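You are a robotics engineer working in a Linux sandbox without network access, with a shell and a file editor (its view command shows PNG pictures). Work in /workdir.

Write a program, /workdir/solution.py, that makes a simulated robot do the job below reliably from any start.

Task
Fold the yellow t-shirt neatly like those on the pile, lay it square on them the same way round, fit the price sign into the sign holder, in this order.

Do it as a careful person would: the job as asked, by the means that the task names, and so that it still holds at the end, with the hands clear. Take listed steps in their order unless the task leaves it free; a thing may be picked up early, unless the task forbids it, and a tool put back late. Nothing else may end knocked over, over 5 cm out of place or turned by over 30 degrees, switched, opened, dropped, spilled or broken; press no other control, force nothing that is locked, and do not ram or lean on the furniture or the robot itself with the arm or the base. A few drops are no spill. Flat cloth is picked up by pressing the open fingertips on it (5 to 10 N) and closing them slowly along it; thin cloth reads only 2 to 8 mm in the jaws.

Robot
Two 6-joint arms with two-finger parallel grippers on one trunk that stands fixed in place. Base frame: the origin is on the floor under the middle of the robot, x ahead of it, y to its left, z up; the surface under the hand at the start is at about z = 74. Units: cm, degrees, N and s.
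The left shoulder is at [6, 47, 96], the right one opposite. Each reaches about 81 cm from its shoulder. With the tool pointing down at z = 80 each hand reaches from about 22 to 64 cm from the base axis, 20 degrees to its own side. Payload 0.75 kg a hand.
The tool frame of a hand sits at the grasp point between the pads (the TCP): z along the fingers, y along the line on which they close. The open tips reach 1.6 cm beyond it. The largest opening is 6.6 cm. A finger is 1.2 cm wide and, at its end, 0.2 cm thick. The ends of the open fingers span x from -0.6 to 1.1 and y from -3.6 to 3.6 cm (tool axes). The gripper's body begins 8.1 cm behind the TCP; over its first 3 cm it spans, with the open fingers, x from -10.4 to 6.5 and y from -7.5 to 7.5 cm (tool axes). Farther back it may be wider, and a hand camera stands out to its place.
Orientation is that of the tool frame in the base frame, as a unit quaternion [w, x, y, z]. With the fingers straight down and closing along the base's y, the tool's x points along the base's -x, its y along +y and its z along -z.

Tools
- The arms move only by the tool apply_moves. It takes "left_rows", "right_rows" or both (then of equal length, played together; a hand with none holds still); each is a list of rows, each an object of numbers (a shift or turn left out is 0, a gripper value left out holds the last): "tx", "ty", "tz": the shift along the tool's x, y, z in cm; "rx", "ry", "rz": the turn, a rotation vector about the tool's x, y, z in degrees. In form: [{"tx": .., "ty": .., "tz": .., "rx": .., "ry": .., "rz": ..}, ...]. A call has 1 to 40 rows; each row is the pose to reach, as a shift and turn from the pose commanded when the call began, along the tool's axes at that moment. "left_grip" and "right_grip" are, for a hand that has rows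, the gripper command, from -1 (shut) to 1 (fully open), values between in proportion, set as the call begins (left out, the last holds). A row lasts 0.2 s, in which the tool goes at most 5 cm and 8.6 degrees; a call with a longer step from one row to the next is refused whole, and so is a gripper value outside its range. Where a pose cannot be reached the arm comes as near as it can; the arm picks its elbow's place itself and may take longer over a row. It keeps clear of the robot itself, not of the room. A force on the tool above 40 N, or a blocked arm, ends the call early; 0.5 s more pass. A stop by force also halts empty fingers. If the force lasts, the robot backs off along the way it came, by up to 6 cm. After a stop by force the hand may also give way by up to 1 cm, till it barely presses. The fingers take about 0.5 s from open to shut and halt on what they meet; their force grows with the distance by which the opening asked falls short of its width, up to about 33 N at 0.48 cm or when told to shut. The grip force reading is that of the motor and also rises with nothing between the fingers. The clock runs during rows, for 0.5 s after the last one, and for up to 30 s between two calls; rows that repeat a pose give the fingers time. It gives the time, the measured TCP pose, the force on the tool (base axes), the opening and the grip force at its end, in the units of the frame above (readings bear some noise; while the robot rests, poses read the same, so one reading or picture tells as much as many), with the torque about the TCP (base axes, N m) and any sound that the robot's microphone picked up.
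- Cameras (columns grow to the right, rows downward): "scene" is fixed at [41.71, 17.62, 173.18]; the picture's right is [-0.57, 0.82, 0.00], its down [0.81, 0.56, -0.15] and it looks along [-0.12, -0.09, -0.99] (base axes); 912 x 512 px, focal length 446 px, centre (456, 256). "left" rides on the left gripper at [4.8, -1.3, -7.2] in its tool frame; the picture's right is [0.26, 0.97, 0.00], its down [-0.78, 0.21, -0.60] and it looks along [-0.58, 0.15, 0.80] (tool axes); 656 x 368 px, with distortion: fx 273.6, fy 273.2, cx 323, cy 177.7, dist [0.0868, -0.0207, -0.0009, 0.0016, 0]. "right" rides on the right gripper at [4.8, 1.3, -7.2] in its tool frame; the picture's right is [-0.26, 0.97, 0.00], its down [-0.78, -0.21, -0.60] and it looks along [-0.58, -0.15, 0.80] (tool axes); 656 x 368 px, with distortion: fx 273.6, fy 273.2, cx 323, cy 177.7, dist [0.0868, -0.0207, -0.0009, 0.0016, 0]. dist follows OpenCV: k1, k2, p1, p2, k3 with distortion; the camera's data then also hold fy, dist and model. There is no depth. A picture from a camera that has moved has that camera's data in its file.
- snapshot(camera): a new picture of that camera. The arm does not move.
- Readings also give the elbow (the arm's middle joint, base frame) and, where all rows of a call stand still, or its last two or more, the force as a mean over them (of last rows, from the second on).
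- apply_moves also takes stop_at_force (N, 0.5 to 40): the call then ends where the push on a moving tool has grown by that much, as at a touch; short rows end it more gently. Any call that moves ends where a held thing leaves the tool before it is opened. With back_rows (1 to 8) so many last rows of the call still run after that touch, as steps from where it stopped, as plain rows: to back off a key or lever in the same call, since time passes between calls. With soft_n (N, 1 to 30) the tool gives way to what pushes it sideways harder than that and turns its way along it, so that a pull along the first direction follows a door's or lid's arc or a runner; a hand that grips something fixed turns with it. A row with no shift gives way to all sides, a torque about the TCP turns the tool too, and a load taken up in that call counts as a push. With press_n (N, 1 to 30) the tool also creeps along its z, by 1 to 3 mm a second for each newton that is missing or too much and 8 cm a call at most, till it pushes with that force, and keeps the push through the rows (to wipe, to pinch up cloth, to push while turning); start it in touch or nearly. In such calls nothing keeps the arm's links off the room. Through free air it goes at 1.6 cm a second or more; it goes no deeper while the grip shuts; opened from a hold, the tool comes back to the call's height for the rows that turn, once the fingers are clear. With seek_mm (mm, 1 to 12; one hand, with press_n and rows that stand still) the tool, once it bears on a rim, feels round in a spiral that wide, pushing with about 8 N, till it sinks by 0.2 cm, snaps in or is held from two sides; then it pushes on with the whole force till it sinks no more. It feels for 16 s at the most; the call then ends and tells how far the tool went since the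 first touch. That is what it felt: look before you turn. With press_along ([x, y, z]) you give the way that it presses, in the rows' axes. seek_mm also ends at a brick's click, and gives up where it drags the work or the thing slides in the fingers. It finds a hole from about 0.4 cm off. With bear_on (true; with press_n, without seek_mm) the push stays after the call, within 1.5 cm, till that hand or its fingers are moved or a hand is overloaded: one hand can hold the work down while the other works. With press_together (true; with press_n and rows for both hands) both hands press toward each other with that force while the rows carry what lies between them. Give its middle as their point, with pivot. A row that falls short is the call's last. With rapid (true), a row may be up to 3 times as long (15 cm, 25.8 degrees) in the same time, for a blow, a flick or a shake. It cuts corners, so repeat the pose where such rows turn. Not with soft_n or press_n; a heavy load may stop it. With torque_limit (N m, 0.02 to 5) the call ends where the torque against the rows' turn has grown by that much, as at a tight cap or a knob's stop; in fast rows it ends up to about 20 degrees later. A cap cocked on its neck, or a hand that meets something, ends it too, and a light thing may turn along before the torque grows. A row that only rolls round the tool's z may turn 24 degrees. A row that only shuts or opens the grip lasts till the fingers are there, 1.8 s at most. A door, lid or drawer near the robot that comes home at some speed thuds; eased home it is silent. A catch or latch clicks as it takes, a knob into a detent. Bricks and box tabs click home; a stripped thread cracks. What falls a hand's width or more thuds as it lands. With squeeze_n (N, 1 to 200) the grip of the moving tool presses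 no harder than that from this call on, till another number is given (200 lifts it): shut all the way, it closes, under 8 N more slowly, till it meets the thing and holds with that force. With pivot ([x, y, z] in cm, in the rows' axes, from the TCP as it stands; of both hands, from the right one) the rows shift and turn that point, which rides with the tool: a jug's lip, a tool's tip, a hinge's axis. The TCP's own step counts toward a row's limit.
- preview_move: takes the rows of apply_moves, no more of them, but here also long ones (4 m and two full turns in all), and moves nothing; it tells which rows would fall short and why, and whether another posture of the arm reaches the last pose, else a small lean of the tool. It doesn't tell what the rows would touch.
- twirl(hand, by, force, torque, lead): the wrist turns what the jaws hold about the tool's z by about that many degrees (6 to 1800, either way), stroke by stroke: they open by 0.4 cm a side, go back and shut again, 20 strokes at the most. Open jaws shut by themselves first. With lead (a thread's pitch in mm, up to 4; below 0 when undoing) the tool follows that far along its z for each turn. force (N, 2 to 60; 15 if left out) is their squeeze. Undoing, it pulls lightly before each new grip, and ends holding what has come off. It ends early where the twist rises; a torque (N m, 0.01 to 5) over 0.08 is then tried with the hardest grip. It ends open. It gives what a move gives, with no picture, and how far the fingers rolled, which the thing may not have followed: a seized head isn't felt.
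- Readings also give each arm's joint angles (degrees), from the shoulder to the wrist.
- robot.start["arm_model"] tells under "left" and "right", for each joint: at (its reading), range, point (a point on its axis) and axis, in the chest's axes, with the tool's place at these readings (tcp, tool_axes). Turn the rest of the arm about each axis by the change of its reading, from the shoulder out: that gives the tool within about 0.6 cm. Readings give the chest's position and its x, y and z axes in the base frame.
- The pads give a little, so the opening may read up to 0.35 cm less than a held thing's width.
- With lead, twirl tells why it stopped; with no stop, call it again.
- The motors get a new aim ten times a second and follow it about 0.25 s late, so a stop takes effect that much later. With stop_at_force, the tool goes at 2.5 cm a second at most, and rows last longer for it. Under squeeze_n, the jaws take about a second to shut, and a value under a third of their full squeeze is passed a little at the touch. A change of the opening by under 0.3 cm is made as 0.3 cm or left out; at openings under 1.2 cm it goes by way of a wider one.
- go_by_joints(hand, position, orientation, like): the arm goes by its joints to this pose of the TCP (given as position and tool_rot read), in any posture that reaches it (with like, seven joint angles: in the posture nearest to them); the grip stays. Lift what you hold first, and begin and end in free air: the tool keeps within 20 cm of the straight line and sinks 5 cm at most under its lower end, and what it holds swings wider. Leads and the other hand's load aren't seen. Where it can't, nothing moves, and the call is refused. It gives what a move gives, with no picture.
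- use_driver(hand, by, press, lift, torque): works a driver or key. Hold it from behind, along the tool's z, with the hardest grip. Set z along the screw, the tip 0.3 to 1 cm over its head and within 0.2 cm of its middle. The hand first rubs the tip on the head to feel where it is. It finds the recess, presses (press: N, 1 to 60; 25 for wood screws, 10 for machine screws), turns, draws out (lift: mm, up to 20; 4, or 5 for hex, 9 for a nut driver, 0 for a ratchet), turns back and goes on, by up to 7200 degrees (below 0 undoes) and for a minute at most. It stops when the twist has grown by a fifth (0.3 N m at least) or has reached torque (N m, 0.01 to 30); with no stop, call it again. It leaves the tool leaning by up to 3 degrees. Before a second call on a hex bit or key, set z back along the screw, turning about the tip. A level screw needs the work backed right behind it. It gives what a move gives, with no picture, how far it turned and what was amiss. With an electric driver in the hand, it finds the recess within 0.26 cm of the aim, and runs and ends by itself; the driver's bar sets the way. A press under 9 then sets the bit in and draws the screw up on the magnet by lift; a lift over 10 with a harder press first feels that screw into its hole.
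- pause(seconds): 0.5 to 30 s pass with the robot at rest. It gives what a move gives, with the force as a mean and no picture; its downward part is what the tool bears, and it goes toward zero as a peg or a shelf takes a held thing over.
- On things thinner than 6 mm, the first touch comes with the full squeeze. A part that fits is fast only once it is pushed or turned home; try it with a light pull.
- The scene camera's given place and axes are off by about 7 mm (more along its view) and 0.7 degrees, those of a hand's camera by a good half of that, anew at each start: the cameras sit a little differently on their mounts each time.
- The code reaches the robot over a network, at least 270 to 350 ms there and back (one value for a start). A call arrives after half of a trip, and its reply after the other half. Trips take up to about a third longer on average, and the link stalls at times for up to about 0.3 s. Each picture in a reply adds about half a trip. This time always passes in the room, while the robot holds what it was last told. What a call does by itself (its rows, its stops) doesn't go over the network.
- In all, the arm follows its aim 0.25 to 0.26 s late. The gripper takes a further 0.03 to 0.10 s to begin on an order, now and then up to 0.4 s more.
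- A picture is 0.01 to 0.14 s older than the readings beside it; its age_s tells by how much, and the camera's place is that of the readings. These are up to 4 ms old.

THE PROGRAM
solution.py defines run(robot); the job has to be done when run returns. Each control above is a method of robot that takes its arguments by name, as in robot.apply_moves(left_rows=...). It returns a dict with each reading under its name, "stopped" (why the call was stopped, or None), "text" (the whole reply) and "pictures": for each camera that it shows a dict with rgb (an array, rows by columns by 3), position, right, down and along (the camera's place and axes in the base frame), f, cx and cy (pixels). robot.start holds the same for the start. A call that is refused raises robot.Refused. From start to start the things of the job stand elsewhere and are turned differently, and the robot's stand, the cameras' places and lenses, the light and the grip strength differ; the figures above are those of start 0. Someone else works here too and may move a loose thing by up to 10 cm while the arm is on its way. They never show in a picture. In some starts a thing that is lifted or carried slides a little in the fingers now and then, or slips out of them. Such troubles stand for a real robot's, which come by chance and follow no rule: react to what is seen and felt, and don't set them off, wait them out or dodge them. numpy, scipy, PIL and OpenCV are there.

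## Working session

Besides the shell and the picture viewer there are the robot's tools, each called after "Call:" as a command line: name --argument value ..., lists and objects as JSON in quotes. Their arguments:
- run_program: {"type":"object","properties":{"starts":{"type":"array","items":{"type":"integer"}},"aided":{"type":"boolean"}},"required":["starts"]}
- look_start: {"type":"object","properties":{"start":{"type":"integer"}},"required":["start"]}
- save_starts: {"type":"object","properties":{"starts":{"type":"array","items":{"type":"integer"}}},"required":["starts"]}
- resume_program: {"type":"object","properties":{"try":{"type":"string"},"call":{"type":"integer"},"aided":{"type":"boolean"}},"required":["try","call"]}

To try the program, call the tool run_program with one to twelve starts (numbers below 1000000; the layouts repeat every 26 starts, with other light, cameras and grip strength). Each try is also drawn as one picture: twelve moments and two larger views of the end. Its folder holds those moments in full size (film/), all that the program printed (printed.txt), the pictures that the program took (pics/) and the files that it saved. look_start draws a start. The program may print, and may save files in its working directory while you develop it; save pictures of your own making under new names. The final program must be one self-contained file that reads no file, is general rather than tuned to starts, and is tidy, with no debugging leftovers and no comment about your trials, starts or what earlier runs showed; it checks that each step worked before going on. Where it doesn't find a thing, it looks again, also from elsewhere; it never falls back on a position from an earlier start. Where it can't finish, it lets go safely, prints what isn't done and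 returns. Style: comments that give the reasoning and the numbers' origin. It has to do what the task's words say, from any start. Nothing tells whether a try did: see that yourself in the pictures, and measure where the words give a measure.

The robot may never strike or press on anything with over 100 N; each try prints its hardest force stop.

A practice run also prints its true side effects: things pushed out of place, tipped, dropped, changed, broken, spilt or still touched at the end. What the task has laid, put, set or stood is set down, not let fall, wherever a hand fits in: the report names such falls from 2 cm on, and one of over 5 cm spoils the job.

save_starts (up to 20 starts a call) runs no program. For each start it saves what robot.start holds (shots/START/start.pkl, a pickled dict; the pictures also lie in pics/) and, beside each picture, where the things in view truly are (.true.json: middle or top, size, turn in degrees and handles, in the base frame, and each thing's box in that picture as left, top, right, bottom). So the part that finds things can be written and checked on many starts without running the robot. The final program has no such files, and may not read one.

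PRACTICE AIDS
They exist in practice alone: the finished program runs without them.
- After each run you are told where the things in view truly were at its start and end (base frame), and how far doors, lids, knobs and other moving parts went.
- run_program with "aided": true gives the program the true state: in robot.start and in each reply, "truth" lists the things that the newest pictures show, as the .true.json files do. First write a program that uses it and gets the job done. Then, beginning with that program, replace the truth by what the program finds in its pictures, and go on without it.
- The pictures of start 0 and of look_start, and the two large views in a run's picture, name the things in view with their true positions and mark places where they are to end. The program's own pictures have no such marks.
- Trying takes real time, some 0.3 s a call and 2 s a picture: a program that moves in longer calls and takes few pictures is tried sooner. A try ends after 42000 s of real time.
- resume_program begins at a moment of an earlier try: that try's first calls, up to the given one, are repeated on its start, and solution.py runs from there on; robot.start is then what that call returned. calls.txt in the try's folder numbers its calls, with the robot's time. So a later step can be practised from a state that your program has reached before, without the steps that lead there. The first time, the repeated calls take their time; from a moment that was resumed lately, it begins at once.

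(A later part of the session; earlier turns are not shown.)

```bash
cd /workdir; ls; wc -l src/*.py; cat src/p6.py
```

```text
dev
final.sh
mk.sh
pics
runs
shots
solution.py
src
start0
view
    60 src/dev.py
   119 src/p1.py
   296 src/p2.py
   444 src/p3.py
   234 src/p4.py
   550 src/p5.py
   208 src/p6.py
  1911 total

    # ------------------------------------------------------------ the sign

    def sign_grip(self, place):
        """The tool's turn for a sign at that place: in its plane, tipped just enough for the holder."""
        holder = self.room.holder
        tilt = next((tilt for tilt in range(0, 45, 5) if posture("right", holder(0, 0, 85), aim(holder.heading, tilt))[0] > 1), 45)
        return aim(place.heading, tilt)

    def close_view(self, place):
        """The right hand's view of a place, from where its open fingers frame it."""
        turn = self.sign_grip(place)
        point, turn = leaned("right", at(place.origin, 84.5) + 2 * unit(at(turn.apply([1, 0, 0]), 0)), turn, 0.5)
        if np.linalg.norm(self.arms.pose("right")[0] - point) > 25:
            self.arms.go("right", leaned("right", at(point, 95), turn))
        self.arms.go("right", leaned("right", point + UP * 3, turn), jaws=6.6)
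        self.arms.settle("right", (point, turn), tries=2, step=2, hold=1)
        return self.hand_view("right")

    def straddle(self, place, top):
        """Bring the open fingertips down on both sides of an upright sign, 2.8 cm below its top.
        False if they meet something on the way."""
        arms, pose = self.arms, (place(0, 0, top + TIP - self.DEEP), self.sign_grip(place))
        arms.settle("right", (pose[0] + UP * 5.2, pose[1]), tries=2, step=2, jaws=5)
        return arms.creep("right", pose, (3.3, 1.5, 0, 0), stop_at_force=18) and np.linalg.norm(pose[0] - arms.pose("right")[0]) < 1

    DEEP = 2.8

    def shut_on_sign(self):
        self.arms.set_jaws({"right": 0})
        self.taken_at["right"] = self.arms.pose("right")

    def raise_sign(self):
        """Draw the sign straight up, just clear of the holder, so that it can't fall far."""
        self.arms.creep("right", self.arms.pose("right"), (1.2, 1.6, 2.6, 4.2))

    def holds_sign(self, width=SIGN_THICK):
        return abs(self.arms.opening("right") - width) < 0.45

    def find_sign_again(self):
        room = self.room
        room.sign = self.find("sign", lambda view: find_sign(view, room.holder), room.sign.origin, room.holder(-10), room.holder(10))
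        log('SIGN', room.sign)  #DEV

    def pick_sign(self):
        """Take the sign by its top. Gives its place, and the grip: its foot and turn in the tool's frame."""
        arms, room = self.arms, self.room
        for _ in range(8):
            view = self.close_view(room.sign)
            sign, look = fit_closely(view, room.sign, SIGN_LOOK, FALLEN_SIGN_LOOK)
            if look is FALLEN_SIGN_LOOK:
                self.stand_sign_up(top_edge(view, sign))
            elif look is SIGN_LOOK:
                sign = Place(sign.origin, nearest_turn(sign.heading, room.holder.heading))
                if self.straddle(sign, TABLE + SIGN_HIGH):
                    self.shut_on_sign()
                    point, turn = arms.pose("right")
                    upright = aim(heading_of(turn.apply([0, 1, 0])) - 90)
                    foot = sign(0, 0, TABLE) - point
                    foot -= upright.apply([0, 1, 0]) * (foot @ upright.apply([0, 1, 0]))     # the jaws centre it
                    if self.holds_sign():
                        self.raise_sign()
                    if self.holds_sign():
                        return sign, (turn.inv().apply(foot), turn.inv() * upright)
                self.release(["right"], 6.6)
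            self.find_sign_again()
        raise Trouble("the sign cannot be picked up")

    def stand_sign_up(self, lying):
        """Take the fallen sign across its width, and stand it aside with the hand tipped the other
        way. Where the arm has no room for that, the sign is laid there with its top toward the arm."""
        arms, room = self.arms, self.room
        goal, options = room.sign_aside(), []
        for tilt, roll in combinations(range(-30, 51, 5), (0, 180)):
            point, turn = touching(lying(1, 0, TABLE + 0.1), lying.heading + 180, tilt)
            point = point + UP * max(TABLE + 0.1 - point[2] + TIP * np.cos(np.radians(tilt)), 0)
            pick = (point, turn * Rot.from_euler("z", roll, degrees=True))
            foot, ease = lying(-SIGN_HIGH / 2, 0, TABLE + SIGN_THICK / 2) - point, room.ease(pick)
            for upright, yaw in combinations((0, 1), range(0, 360, 20)) if ease > 0 else ():
                change = Rot.from_euler("z", yaw, degrees=True) * Rot.from_rotvec(-90 * upright * lying.left, degrees=True)
                put = (goal(0, 0, TABLE + SIGN_THICK / 2 * (1 - upright)) - change.apply(foot), change * pick[1])
                spare, askew = min(ease, room.ease(put)), abs(wrap(lying.heading + yaw + 180 - bearing("right", goal.origin)))
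                if spare > 0:
                    options.append((min(spare, 1.5) + (3 if upright else -askew / 30) - change.magnitude() / 5, len(options), pick, put))
        if not options:
            raise Trouble("the fallen sign lies out of reach")
        pick, put = max(options)[2:]
        log('STAND UP', pick[0], pick[1].apply(UP), put[0], put[1].apply(UP))  #DEV
        arms.touch_down({"right": pick}, {"right": 6.6})
        self.shut_on_sign()
        # If the jaws tip the sign onto its side, the same move still brings its top up.
        if self.holds_sign(SIGN_WIDE) or self.holds_sign():
            arms.go("right", *[leaned("right", at(point, 84), turn, 0.5) for point, turn in (pick, put)], step=3)
            self.set_down(put)
            room.sign = goal
        else:
            self.release(["right"], 6.6)

    def set_down(self, pose):
        """Lower the sign till it rests on the table, with the hand in this pose, and let go."""
        arms = self.arms
        arms.creep("right", pose, (2.5, 1.2, 0.5))
        arms.play({"right": [arms.aimed["right"]] * 5}, **arms.pressing("right", 3))
        if arms.pose("right")[0][2] > pose[0][2] + 1.5:
            raise Trouble("the arm cannot set the sign down")
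        # Between jaws that are only just open, it can come to rest but not topple.
        arms.set_jaws({"right": arms.opening("right") + 0.6})
        self.release(["right"], 6.6)

    @staticmethod
    def sign_pose(place, z, grip, lean=Rot.identity()):
        """The tool's pose that puts the held sign's foot at that place and height."""
        foot, upright = grip
        turn = lean * aim(place.heading) * upright.inv()
        return at(place.origin, z) - turn.apply(foot), turn

    def stand_sign(self, place, grip):
        """Stand the held sign on the table, and see that it stays."""
        self.arms.go("right", self.sign_pose(place, HOLDER_TOP + 4, grip), step=3)
        if self.holds_sign():
            self.set_down(self.sign_pose(place, TABLE, grip))
        self.room.sign = place
        self.find_sign_again()

    def insert_sign(self, slot, grip):
        """Lead the sign into the slot by one corner, which finds it from half a slot's width off.
        True if it has sunk to the slot's floor."""
        arms = self.arms

        def pose(ahead, left, z, lean):
            lean = Rot.from_rotvec(-lean * (10 * slot.left + 7 * slot.ahead), degrees=True)
            return self.sign_pose(Place(slot(ahead, left), slot.heading), z, grip, lean)

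        arms.settle("right", pose(0.5, -0.6, HOLDER_TOP + 1.3, 1), tries=2, step=3)
        if not self.holds_sign():
            return False
        arms.play({"right": [arms.aimed["right"]] * 8}, **arms.pressing("right", 4))
        for ahead, left, lean in ((0.5, 0.7, 1), (-0.3, 0.4, 1), (0, 0, 0)):
            point, turn = pose(ahead, left, 0, lean)
            arms.go("right", (at(point, arms.aimed["right"][0][2]), turn), step=0.2, hold=4, **arms.pressing("right", 4))
        arms.play({"right": [arms.aimed["right"]] * 5}, **arms.pressing("right", 8))
        point, turn = arms.pose("right")
        log('FOOT', point + turn.apply(grip[0]))  #DEV
        seated = self.holds_sign() and (point + turn.apply(grip[0]))[2] < (SLOT_FLOOR + HOLDER_TOP) / 2
        # The soft arm has been bent against the slot's side, and would spring back on letting go.
        arms.play({"right": [arms.aimed["right"]] * 8}, soft_n=1)
        return seated

    def sign_is_upright(self, slot):
        """Look at the sign in its holder, and right it if it leans in the slot's play.
        False if it isn't there."""
        for _ in range(4):
            view = self.close_view(slot)
            slot, top = fit_closely(view, slot, HOLDER_LOOK)[0] or slot, fit_closely(view, slot, SEATED_SIGN_LOOK)[0]
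            log('SEATED', top and slot.to_own(top.origin))  #DEV
            if top is None:
                return False
            if abs(slot.to_own(top.origin)[1]) < 0.48:
                return True
            if self.straddle(slot, SLOT_FLOOR + SIGN_HIGH):
                self.arms.set_jaws({"right": SIGN_THICK + 0.2})
            self.release(["right"], 6.6)
        raise Trouble("the sign leans in its holder")

    def fit_sign(self):
        arms, room = self.arms, self.room
        self.find_sign_again()
        # After a miss the aim is varied by what the look at the holder may be off.
        for ahead, left in ((0, 0), (0, 0), (0.5, 0.3), (-0.5, -0.3), (0.5, -0.4), (-0.5, 0.4)):
            slot = fit_closely(self.close_view(room.holder), room.holder, HOLDER_LOOK)[0] or room.holder
            sign, grip = self.pick_sign()
            if self.insert_sign(Place(slot(ahead, left), slot.heading), grip):
                self.release(["right"], 6.6)
                if self.sign_is_upright(slot):
                    room.sign = slot
                    return
                self.find_sign_again()
            else:
                self.raise_sign()
                self.stand_sign(sign, grip)
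        raise Trouble("the sign does not go into the slot")

    # ------------------------------------------------------------ the whole

    def attempt(self, what, step):
        """Carry out a step and clear the hands. If it fails, say what is not done, and why."""
        try:
            step()
        except (Trouble, self.robot.Refused) as trouble:
            print(f"Not done: {what}; {trouble}.")
            log('TROUBLE', trouble)  #DEV
            return False
        finally:
            self.let_go()
        return True


def run(robot):
    job = Job(robot)
    if job.attempt("any part of the job", job.survey):
        # The pile goes back to its place, and the sign into its holder, even if the fold fails.
        done = [job.attempt("folding the t-shirt onto the pile", job.fold_shirt),
                job.attempt("pushing the pile back", job.push_pile),
                job.attempt("fitting the price sign", job.fit_sign),
                # The sign may have stood in the way of a push.
                job.attempt("leaving the pile in its place", job.return_pile)]
        if all(done):
            print("Done: the t-shirt lies folded on the pile, and the price sign is in its holder.")
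```

```bash
cd /workdir; cat src/p1.py src/p2.py
```

```text
"""Fold the yellow t-shirt, lay it on the pile, then fit the price sign into its holder.

Units are cm, degrees and N, in the base frame. A "heading" is an angle about the vertical,
0 being straight ahead.
"""
import copy
from typing import NamedTuple

import cv2
import numpy as np
from scipy import ndimage
from scipy.optimize import least_squares, minimize
from scipy.spatial.transform import Rotation as Rot

TABLE = 74.0
HANDS = ("left", "right")
SHOULDER = {"left": np.array([6.0, 47.0, 96.0]), "right": np.array([6.0, -47.0, 96.0])}
UP = np.array([0.0, 0.0, 1.0])
TIP = 1.6                       # the fingertips' reach beyond the TCP
HELD = 0.08                     # cloth in the jaws reads 0.12 cm or more, empty jaws 0.05 at most

# Sizes of the things, as measured on them.
PILE_LONG, PILE_WIDE, PILE_TOP = 22.9, 18.9, 78.2
STACK_TOP = 81.5                # with the folded shirt on it
SIGN_WIDE, SIGN_THICK, SIGN_HIGH = 5.0, 1.2, 5.0
HOLDER_LONG, HOLDER_WIDE, HOLDER_TOP = 8.1, 4.3, 76.0
SLOT_FLOOR = 74.6
MAY_STAY = (3.6, 22.0)          # a pile moved and turned by less is safely within 5 cm and 30 degrees

# The shirt is doubled across first, on the pile. Both long folds then come from one move: it hangs
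# from its right crease and is laid on the pile again with a turn of direction at the left crease.
HALF = 22.2                     # from the hem to the pinches that leave the hem level with the shoulders
NECK = 21.8                     # from the cross fold to the neck then
SEAM = 14.1                     # from the middle to the pinches at the side seams, 1.8 cm inside them
SLEEVE = 22.3                   # from the middle to the pinches at the sleeves' ends
SPREAD_FROM = (-1.0, -2.5)      # the hands' line, about the hem: it lands that much ahead and to the left
CREASE = 8.1                    # from the middle to the long folds, which bulge by 1 cm more
NEAR_PINCH, FAR_PINCH = 2.0, 19.8   # from the cross fold to the left and the right hand's pinch
TRAIL = 25.5                    # the doubled shirt is laid over this way, so that it trails flat
DOUBLED = (-11.2, CREASE - 4.7)  # its fold's middle on the pile: both pinches have the pile under them


class Trouble(Exception):
    """A step did not work; the message says what was seen or felt."""


class Slip(Trouble):
    """The shirt has left the fingers."""


# ---------------------------------------------------------------- geometry

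def vec(*values):
    return np.array(values, float)


def at(point, z):
    """The point moved to height z."""
    return vec(point[0], point[1], z)


def unit(v):
    return v / np.linalg.norm(v)


def way(heading):
    angle = np.radians(heading)
    return np.stack([np.cos(angle), np.sin(angle), 0 * angle], -1)


def heading_of(v):
    return np.degrees(np.arctan2(v[..., 1], v[..., 0]))


def wrap(angle):
    return (angle + 180) % 360 - 180


def nearest_turn(angle, target, period=180):
    """The angle, plus whole periods, that is nearest to the target."""
    return angle + period * round((target - angle) / period)


def ramp(x, zero, one):
    return np.clip((x - zero) / (one - zero), 0, 1)


def combinations(*ranges):
    return np.stack(np.meshgrid(*ranges, indexing="ij"), -1).reshape(-1, len(ranges)).astype(float)


class Place:
    """A point on the table with a heading: the frame in which a flat thing is described."""

    def __init__(self, origin, heading):
        self.origin, self.heading = at(origin, 0), float(heading)
        self.ahead, self.left = way(heading), way(heading + 90)

    def __call__(self, ahead, left=0.0, z=0.0):
        return self.origin + self.ahead * ahead + self.left * left + UP * z

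    def to_base(self, points):
        return self.origin + points @ np.array([self.ahead, self.left, UP])

    def to_own(self, points):
        return (points - self.origin) @ np.array([self.ahead, self.left, UP]).T

    def gap(self, other):
        """How far another place is from this one, and by how much it is turned."""
        return np.linalg.norm(other.origin - self.origin), abs(wrap(other.heading - self.heading))

    def near(self, other, cm, degrees):
        return bool(np.all(np.array(self.gap(other)) <= (cm, degrees)))

    def outside(self, points, long, wide):
        """How far points lie outside a rectangle about the origin; negative within it."""
        own = np.abs(self.to_own(points))
        return np.maximum(own[..., 0] - long / 2, own[..., 1] - wide / 2)


# ---------------------------------------------------------------- arms

UPPER_ARM, FOREARM, HAND = 30.59, 30.0, 20.0      # from the robot's arm model


def aim(heading, tilt=0.0):
    """The tool pointing down, then tipped toward the heading; its jaws close level, across it."""
    z = way(heading) * np.sin(np.radians(tilt)) - UP * np.cos(np.radians(tilt))
    y = way(heading + 90)
    return Rot.from_matrix(np.stack([np.cross(y, z), y, z], 1))


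def bearing(hand, point):
    return heading_of(point - SHOULDER[hand])


def distance(hand, points):
    return np.linalg.norm((points - SHOULDER[hand])[..., :2], axis=-1)


def reach(z, tilt=None):
    """How far from its shoulder a hand gets at height z, with that tilt or else with the best.

    The shoulder's stop leaves the elbow 30.23 out and at z = 100.65 at the lowest.
    """
    if tilt is None:
        return 30.23 + np.sqrt(np.maximum((FOREARM + HAND) ** 2 - (z - 100.65) ** 2, 0))
    t = np.radians(tilt)
    return 30.23 + HAND * np.sin(t) + np.sqrt(np.maximum(FOREARM ** 2 - (z + HAND * np.cos(t) - 100.65) ** 2, 0))


def forearm(hand, point, turn):
    """For a pose of the tool: the reach to spare (cm) and the direction of the forearm."""
    wrist = point - HAND * turn.apply(UP) - SHOULDER[hand]
    out, span = np.hypot(*wrist[:2]), np.linalg.norm(wrist)
    rise = np.arctan2(wrist[2], out)
    straight = UPPER_ARM + FOREARM
    spare = straight - span if rise > np.radians(8.75) else FOREARM - np.hypot(out - 30.23, wrist[2] - 4.65)
    span = min(span, straight - 0.01)
    rise += np.arccos((UPPER_ARM ** 2 + span ** 2 - FOREARM ** 2) / (2 * UPPER_ARM * span))
    return spare, unit(wrist - UPPER_ARM * (unit(at(wrist, 0)) * np.cos(rise) + UP * np.sin(rise)))


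def posture(hand, point, turn):
    """The reach to spare (cm) and the bend of the wrist (degrees, below 0 if bent upward)."""
    spare, direction = forearm(hand, point, turn)
    along = turn.apply(UP)
    bend = np.degrees(np.arccos(np.clip(direction @ along, -1, 1)))
    return spare, np.copysign(bend, np.cross(direction, along) @ way(bearing(hand, point) + 90))


def swung(pose, pivot, axis, angle):
    turn = Rot.from_rotvec(axis * angle, degrees=True)
    return pivot + turn.apply(pose[0] - pivot), turn * pose[1]


def rolled(hand, pose, angle):
    """The pose after a turn of the forearm about its length."""
    return swung(pose, pose[0] - HAND * pose[1].apply(UP), forearm(hand, *pose)[1], angle)


def true_pose(hand, read, errors):
    """Where a tool is that is read at a pose, given the errors (waist, forearm, x, y) of its arm."""
    point, turn = swung(rolled(hand, read, errors[1]), SHOULDER[hand], UP, errors[0])
    return point + at(errors[2:], 0), turn


def read_pose(hand, true, errors):
    return rolled(hand, swung((true[0] - at(errors[2:], 0), true[1]), SHOULDER[hand], UP, -errors[0]), -errors[1])


def leaned(hand, point, turn, spare=1.2, wish=0.0):
    """The pose, with the tool tipped away from the shoulder enough to reach the point, and on
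    to the lean wished for, as long as the wrist stays bent: a straight one may roll the forearm over."""
    axis = way(bearing(hand, point) - 90)
    for lean in np.arange(0, 125, 1.5):
        option = Rot.from_rotvec(axis * lean, degrees=True) * turn
        room, bend = posture(hand, point, option)
        if bend < 15 or (bend < 114 and room >= spare and lean >= wish):     # the wrist's stop is at 126
            break
    return point, option


def radial(hand, point, tilt=0.0, twist=0.0):
    """The easiest pose at a point: the tool in the arm's own plane, twisted about its length."""
    return leaned(hand, point, aim(bearing(hand, point) + twist), wish=tilt)


def carrying(hand, point, tilt=0.0, twist=0.0):
    """A pose for carrying cloth, aimed higher by the sag of the arm: 2 cm when it is stretched."""
    out = distance(hand, point)
    point = point + UP * 2 * ramp(out, 50, 78)
    point = point - way(bearing(hand, point)) * max(out - reach(point[2]) + 1, 0)
    return radial(hand, point, tilt, np.clip(twist, -160, 160))


def touching(point, heading, tilt):
    """The pose in which both fingertips rest on a surface at that point."""
    turn = aim(heading, tilt)
    return point - TIP * turn.apply(UP) + UP * 0.5 * np.sin(np.radians(tilt)), turn


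def level(hand, point, heading, least=0.0):
    """Heading and tilt for fingertips resting at a point, as near as can be to the heading wished
    for or its opposite. Beyond 50 degrees of tilt the hand's camera would touch the surface."""
    outward, options = bearing(hand, point), []
    for heading in np.linspace(nearest_turn(heading, outward), outward, 9):
        for tilt in np.arange(least, 48, 2.5):
            spare, bend = posture(hand, *touching(point, heading, tilt))
            if spare >= 1 and abs(bend) > 12:
                return heading, tilt
            options.append((spare, heading, tilt))
    return max(options)[1:]


def between(hand, a, b, share):
    """A pose on the way from a to b. Lean and twist are blended as seen from the arm's plane,
    for a nearly straight wrist that has to lean sideways makes the forearm roll over."""
    def parts(point, turn):
        own = Rot.from_euler("z", -bearing(hand, point), degrees=True) * turn * aim(0).inv()
        x, y, z = own.apply(UP)
        lean = vec(-y, x, 0) * np.arccos(np.clip(z, -1, 1)) / max(np.hypot(x, y), 1e-9)
        return lean + UP * (Rot.from_rotvec(lean).inv() * own).as_rotvec()[2]

    point = a[0] + (b[0] - a[0]) * share
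    mixed = parts(*a) * (1 - share) + parts(*b) * share
    return point, (Rot.from_euler("z", bearing(hand, point), degrees=True) * Rot.from_rotvec(at(mixed, 0))
                   * Rot.from_rotvec(UP * mixed[2]) * aim(0))


class Arms:
    """Moves the hands through poses (point, rotation) given in the base frame."""

    def __init__(self, robot):
        self.robot, self.reply = robot, robot.start
        self.errors = {hand: np.zeros(4) for hand in HANDS}
        self.aimed = {hand: self.pose(hand) for hand in HANDS}

    def reading(self, hand):
        w, x, y, z = self.reply[hand + "_tool_rot"]
        return np.array(self.reply[hand + "_position"], float), Rot.from_quat([x, y, z, w])

    def pose(self, hand):
        return true_pose(hand, self.reading(hand), self.errors[hand])

    def told(self, hand, pose):
        return read_pose(hand, pose, self.errors[hand])

    def set_errors(self, hand, errors):
        self.aimed[hand] = true_pose(hand, self.told(hand, self.aimed[hand]), errors)
        self.errors[hand] = errors

    def tip(self, hand):
        point, turn = self.pose(hand)
        return point + TIP * turn.apply(UP)

    def lag(self, hand):
        """Where the hand is, less where it is told to be: the soft joints trail and sag."""
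        return self.pose(hand)[0] - self.aimed[hand][0]

    def opening(self, hand):
        return self.reply[hand + "_opening"]

    def play(self, rows, jaws=None, **options):
        """One row for each pose, jaws being openings in cm. True if all rows ran to their end."""
        for first in range(0, len(next(iter(rows.values()))), 40):
            call = {hand + "_grip": float(np.clip(width / 3.3 - 1, -1, 1)) for hand, width in (jaws or {}).items()}
            for hand, poses in rows.items():
                origin, axes = self.told(hand, self.aimed[hand])
                steps = [[*axes.inv().apply(point - origin), *(axes.inv() * turn).as_rotvec(degrees=True)]
                         for point, turn in (self.told(hand, pose) for pose in poses[first:first + 40])]
                call[hand + "_rows"] = [dict(zip(("tx", "ty", "tz", "rx", "ry", "rz"), np.round(step, 3).tolist()))
                                        for step in steps]
            self.reply = self.robot.apply_moves(**call, **options)
            cut = bool(self.reply["stopped"]) or "out of reach" in self.reply["text"]
            for hand, poses in rows.items():
                self.aimed[hand] = poses[first:first + 40][-1]
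            self.note(rows)  #DEV
            for hand in rows:
                if cut or "press_n" in options or "soft_n" in options:
                    self.aimed[hand] = self.pose(hand)
            if cut:
                return False
        return True

    def cut_up(self, routes, step, keep_in_reach):
        rows = {hand: [] for hand in routes}
        last = dict(self.aimed)
        for goals in zip(*routes.values()):
            goals = dict(zip(routes, goals))
            # A row may turn by 8.6 degrees at most.
            count = max(max(np.linalg.norm(point - last[hand][0]) / step,
                            np.degrees((last[hand][1].inv() * turn).magnitude()) / 7.5)
                        for hand, (point, turn) in goals.items())
            count = max(1, int(np.ceil(count - 1e-6)))
            for hand, goal in goals.items():
                for i in range(1, count):
                    pose = between(hand, last[hand], goal, i / count)
                    short = keep_in_reach and posture(hand, *pose)[0] < 0.8
                    rows[hand].append(leaned(hand, *pose, spare=0.8) if short else pose)
                rows[hand].append(goal)
            last.update(goals)
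        return rows

    def move(self, routes, jaws=None, step=4.5, hold=0, stops=0, **options):
        """Take each hand along its list of poses, in rows of that step, then hold for some rows.

        A call ends at a row that falls short, so the rest is sent again. After a stop that is
        done only so many times, at half the speed, and not if a hand has lost what it held.
        """
        routes = self.cut_up(routes, step, True)
        for attempt in range(5):
            rows = self.cut_up(routes, step, False)
            if self.play({hand: poses + poses[-1:] * hold for hand, poses in rows.items()}, jaws, **options):
                return True
            misses = sum(np.linalg.norm([point - self.pose(hand)[0] for point, _ in poses], axis=1)
                         for hand, poses in routes.items())
            rest = misses.argmin() + 2
            if self.reply["stopped"]:
                stops, step = stops - 1 if all(self.opening(hand) > HELD for hand in routes) else -1, step / 2
            if stops < 0 or rest >= len(misses):
                break
            routes = {hand: poses[rest:] for hand, poses in routes.items()}
            for hand, poses in routes.items():
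                if attempt and f"{hand} hand out of reach" in self.reply["text"] and poses[0][0][2] > 87:
                    self.jump(hand, poses[0])
        return False

    def go(self, hand, *poses, jaws=None, **options):
        return self.move({hand: poses}, None if jaws is None else {hand: jaws}, **options)

    def settle(self, hand, pose, tries=3, **options):
        """Go to a pose, then aim past it by as much as the hand trails."""
        self.go(hand, pose, **options)
        for _ in range(tries):
            miss = pose[0] - self.pose(hand)[0]
            if np.linalg.norm(miss) < 0.15:
                break
            self.go(hand, (self.aimed[hand][0] + 0.8 * miss, pose[1]), hold=1)

    def creep(self, hand, pose, heights, **options):
        """Pass these heights over a pose in a straight line, making up at each for what the hand has
        missed: the joints' friction takes it 1 cm aside as it begins to rise or sink. False if stopped."""
        return all(self.go(hand, (self.aimed[hand][0] + 0.9 * (pose[0] + UP * height - self.pose(hand)[0]), pose[1]),
                           step=1, hold=1, **options) for height in heights)

    def touch_down(self, poses, jaws):
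        """Bring the open fingertips from above to where they just touch, at these poses."""
        self.move({hand: [leaned(hand, point + UP * height, turn, 0.6) for height in (7, 2.4)]
                   for hand, (point, turn) in poses.items()}, jaws)
        self.move({hand: [(point - at(self.lag(hand), -0.3), turn)] for hand, (point, turn) in poses.items()}, step=0.8)

    def lift(self, hands, height, **options):
        return self.move({hand: [leaned(hand, self.aimed[hand][0] + UP * height, self.aimed[hand][1])] for hand in hands}, **options)

    def set_jaws(self, jaws, **options):
        return self.play({hand: [self.aimed[hand]] for hand in jaws}, jaws, **options)

    def pressing(self, hand, force):
        """The options for a call that presses straight down."""
        return {"press_n": force, "press_along": self.aimed[hand][1].inv().apply(-UP).tolist()}

    def press(self, hand, force):
        """Press straight down, till the hand sinks no more."""
        for _ in range(3):
            before = self.pose(hand)[0][2]
            self.play({hand: [self.aimed[hand]] * 5}, **self.pressing(hand, force))
            if before - self.pose(hand)[0][2] < 0.9:
                return

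    def jump(self, hand, pose):
        """Go by the joints, elbow up and forearm unrolled; this also frees a locked, straight arm."""
        point, turn = self.told(hand, pose)
        x, y, z, w = turn.as_quat().tolist()
        waist = bearing(hand, pose[0]) * (1 if hand == "right" else -1)
        try:
            self.reply = self.robot.go_by_joints(hand=hand, position=point.tolist(), orientation=[w, x, y, z],
                                                 like=[float(waist), 0, 0, 90, 0, float(posture(hand, *pose)[1]), 0])
        except self.robot.Refused:
            self.play(self.cut_up(self.cut_up({hand: [pose]}, 4.5, True), 4.5, False))
            return
        self.aimed[hand] = self.pose(hand) if self.reply["stopped"] else pose
        self.note([hand])  #DEV

    def park(self, hands=HANDS):
        """Lift the hands and swing them out to the sides, out of the scene camera's view."""
        lifts = {hand: [leaned(hand, at(self.aimed[hand][0], max(self.aimed[hand][0][2], 96)), self.aimed[hand][1])]
                 for hand in hands if self.pose(hand)[0][2] < 95}
        if lifts:
            self.move(lifts)
        for hand in hands:
            pose = radial(hand, SHOULDER[hand] + way(30 if hand == "left" else -30) * 30 + UP * 14)
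            if np.linalg.norm(self.pose(hand)[0] - pose[0]) > 5:
                self.jump(hand, pose)
```

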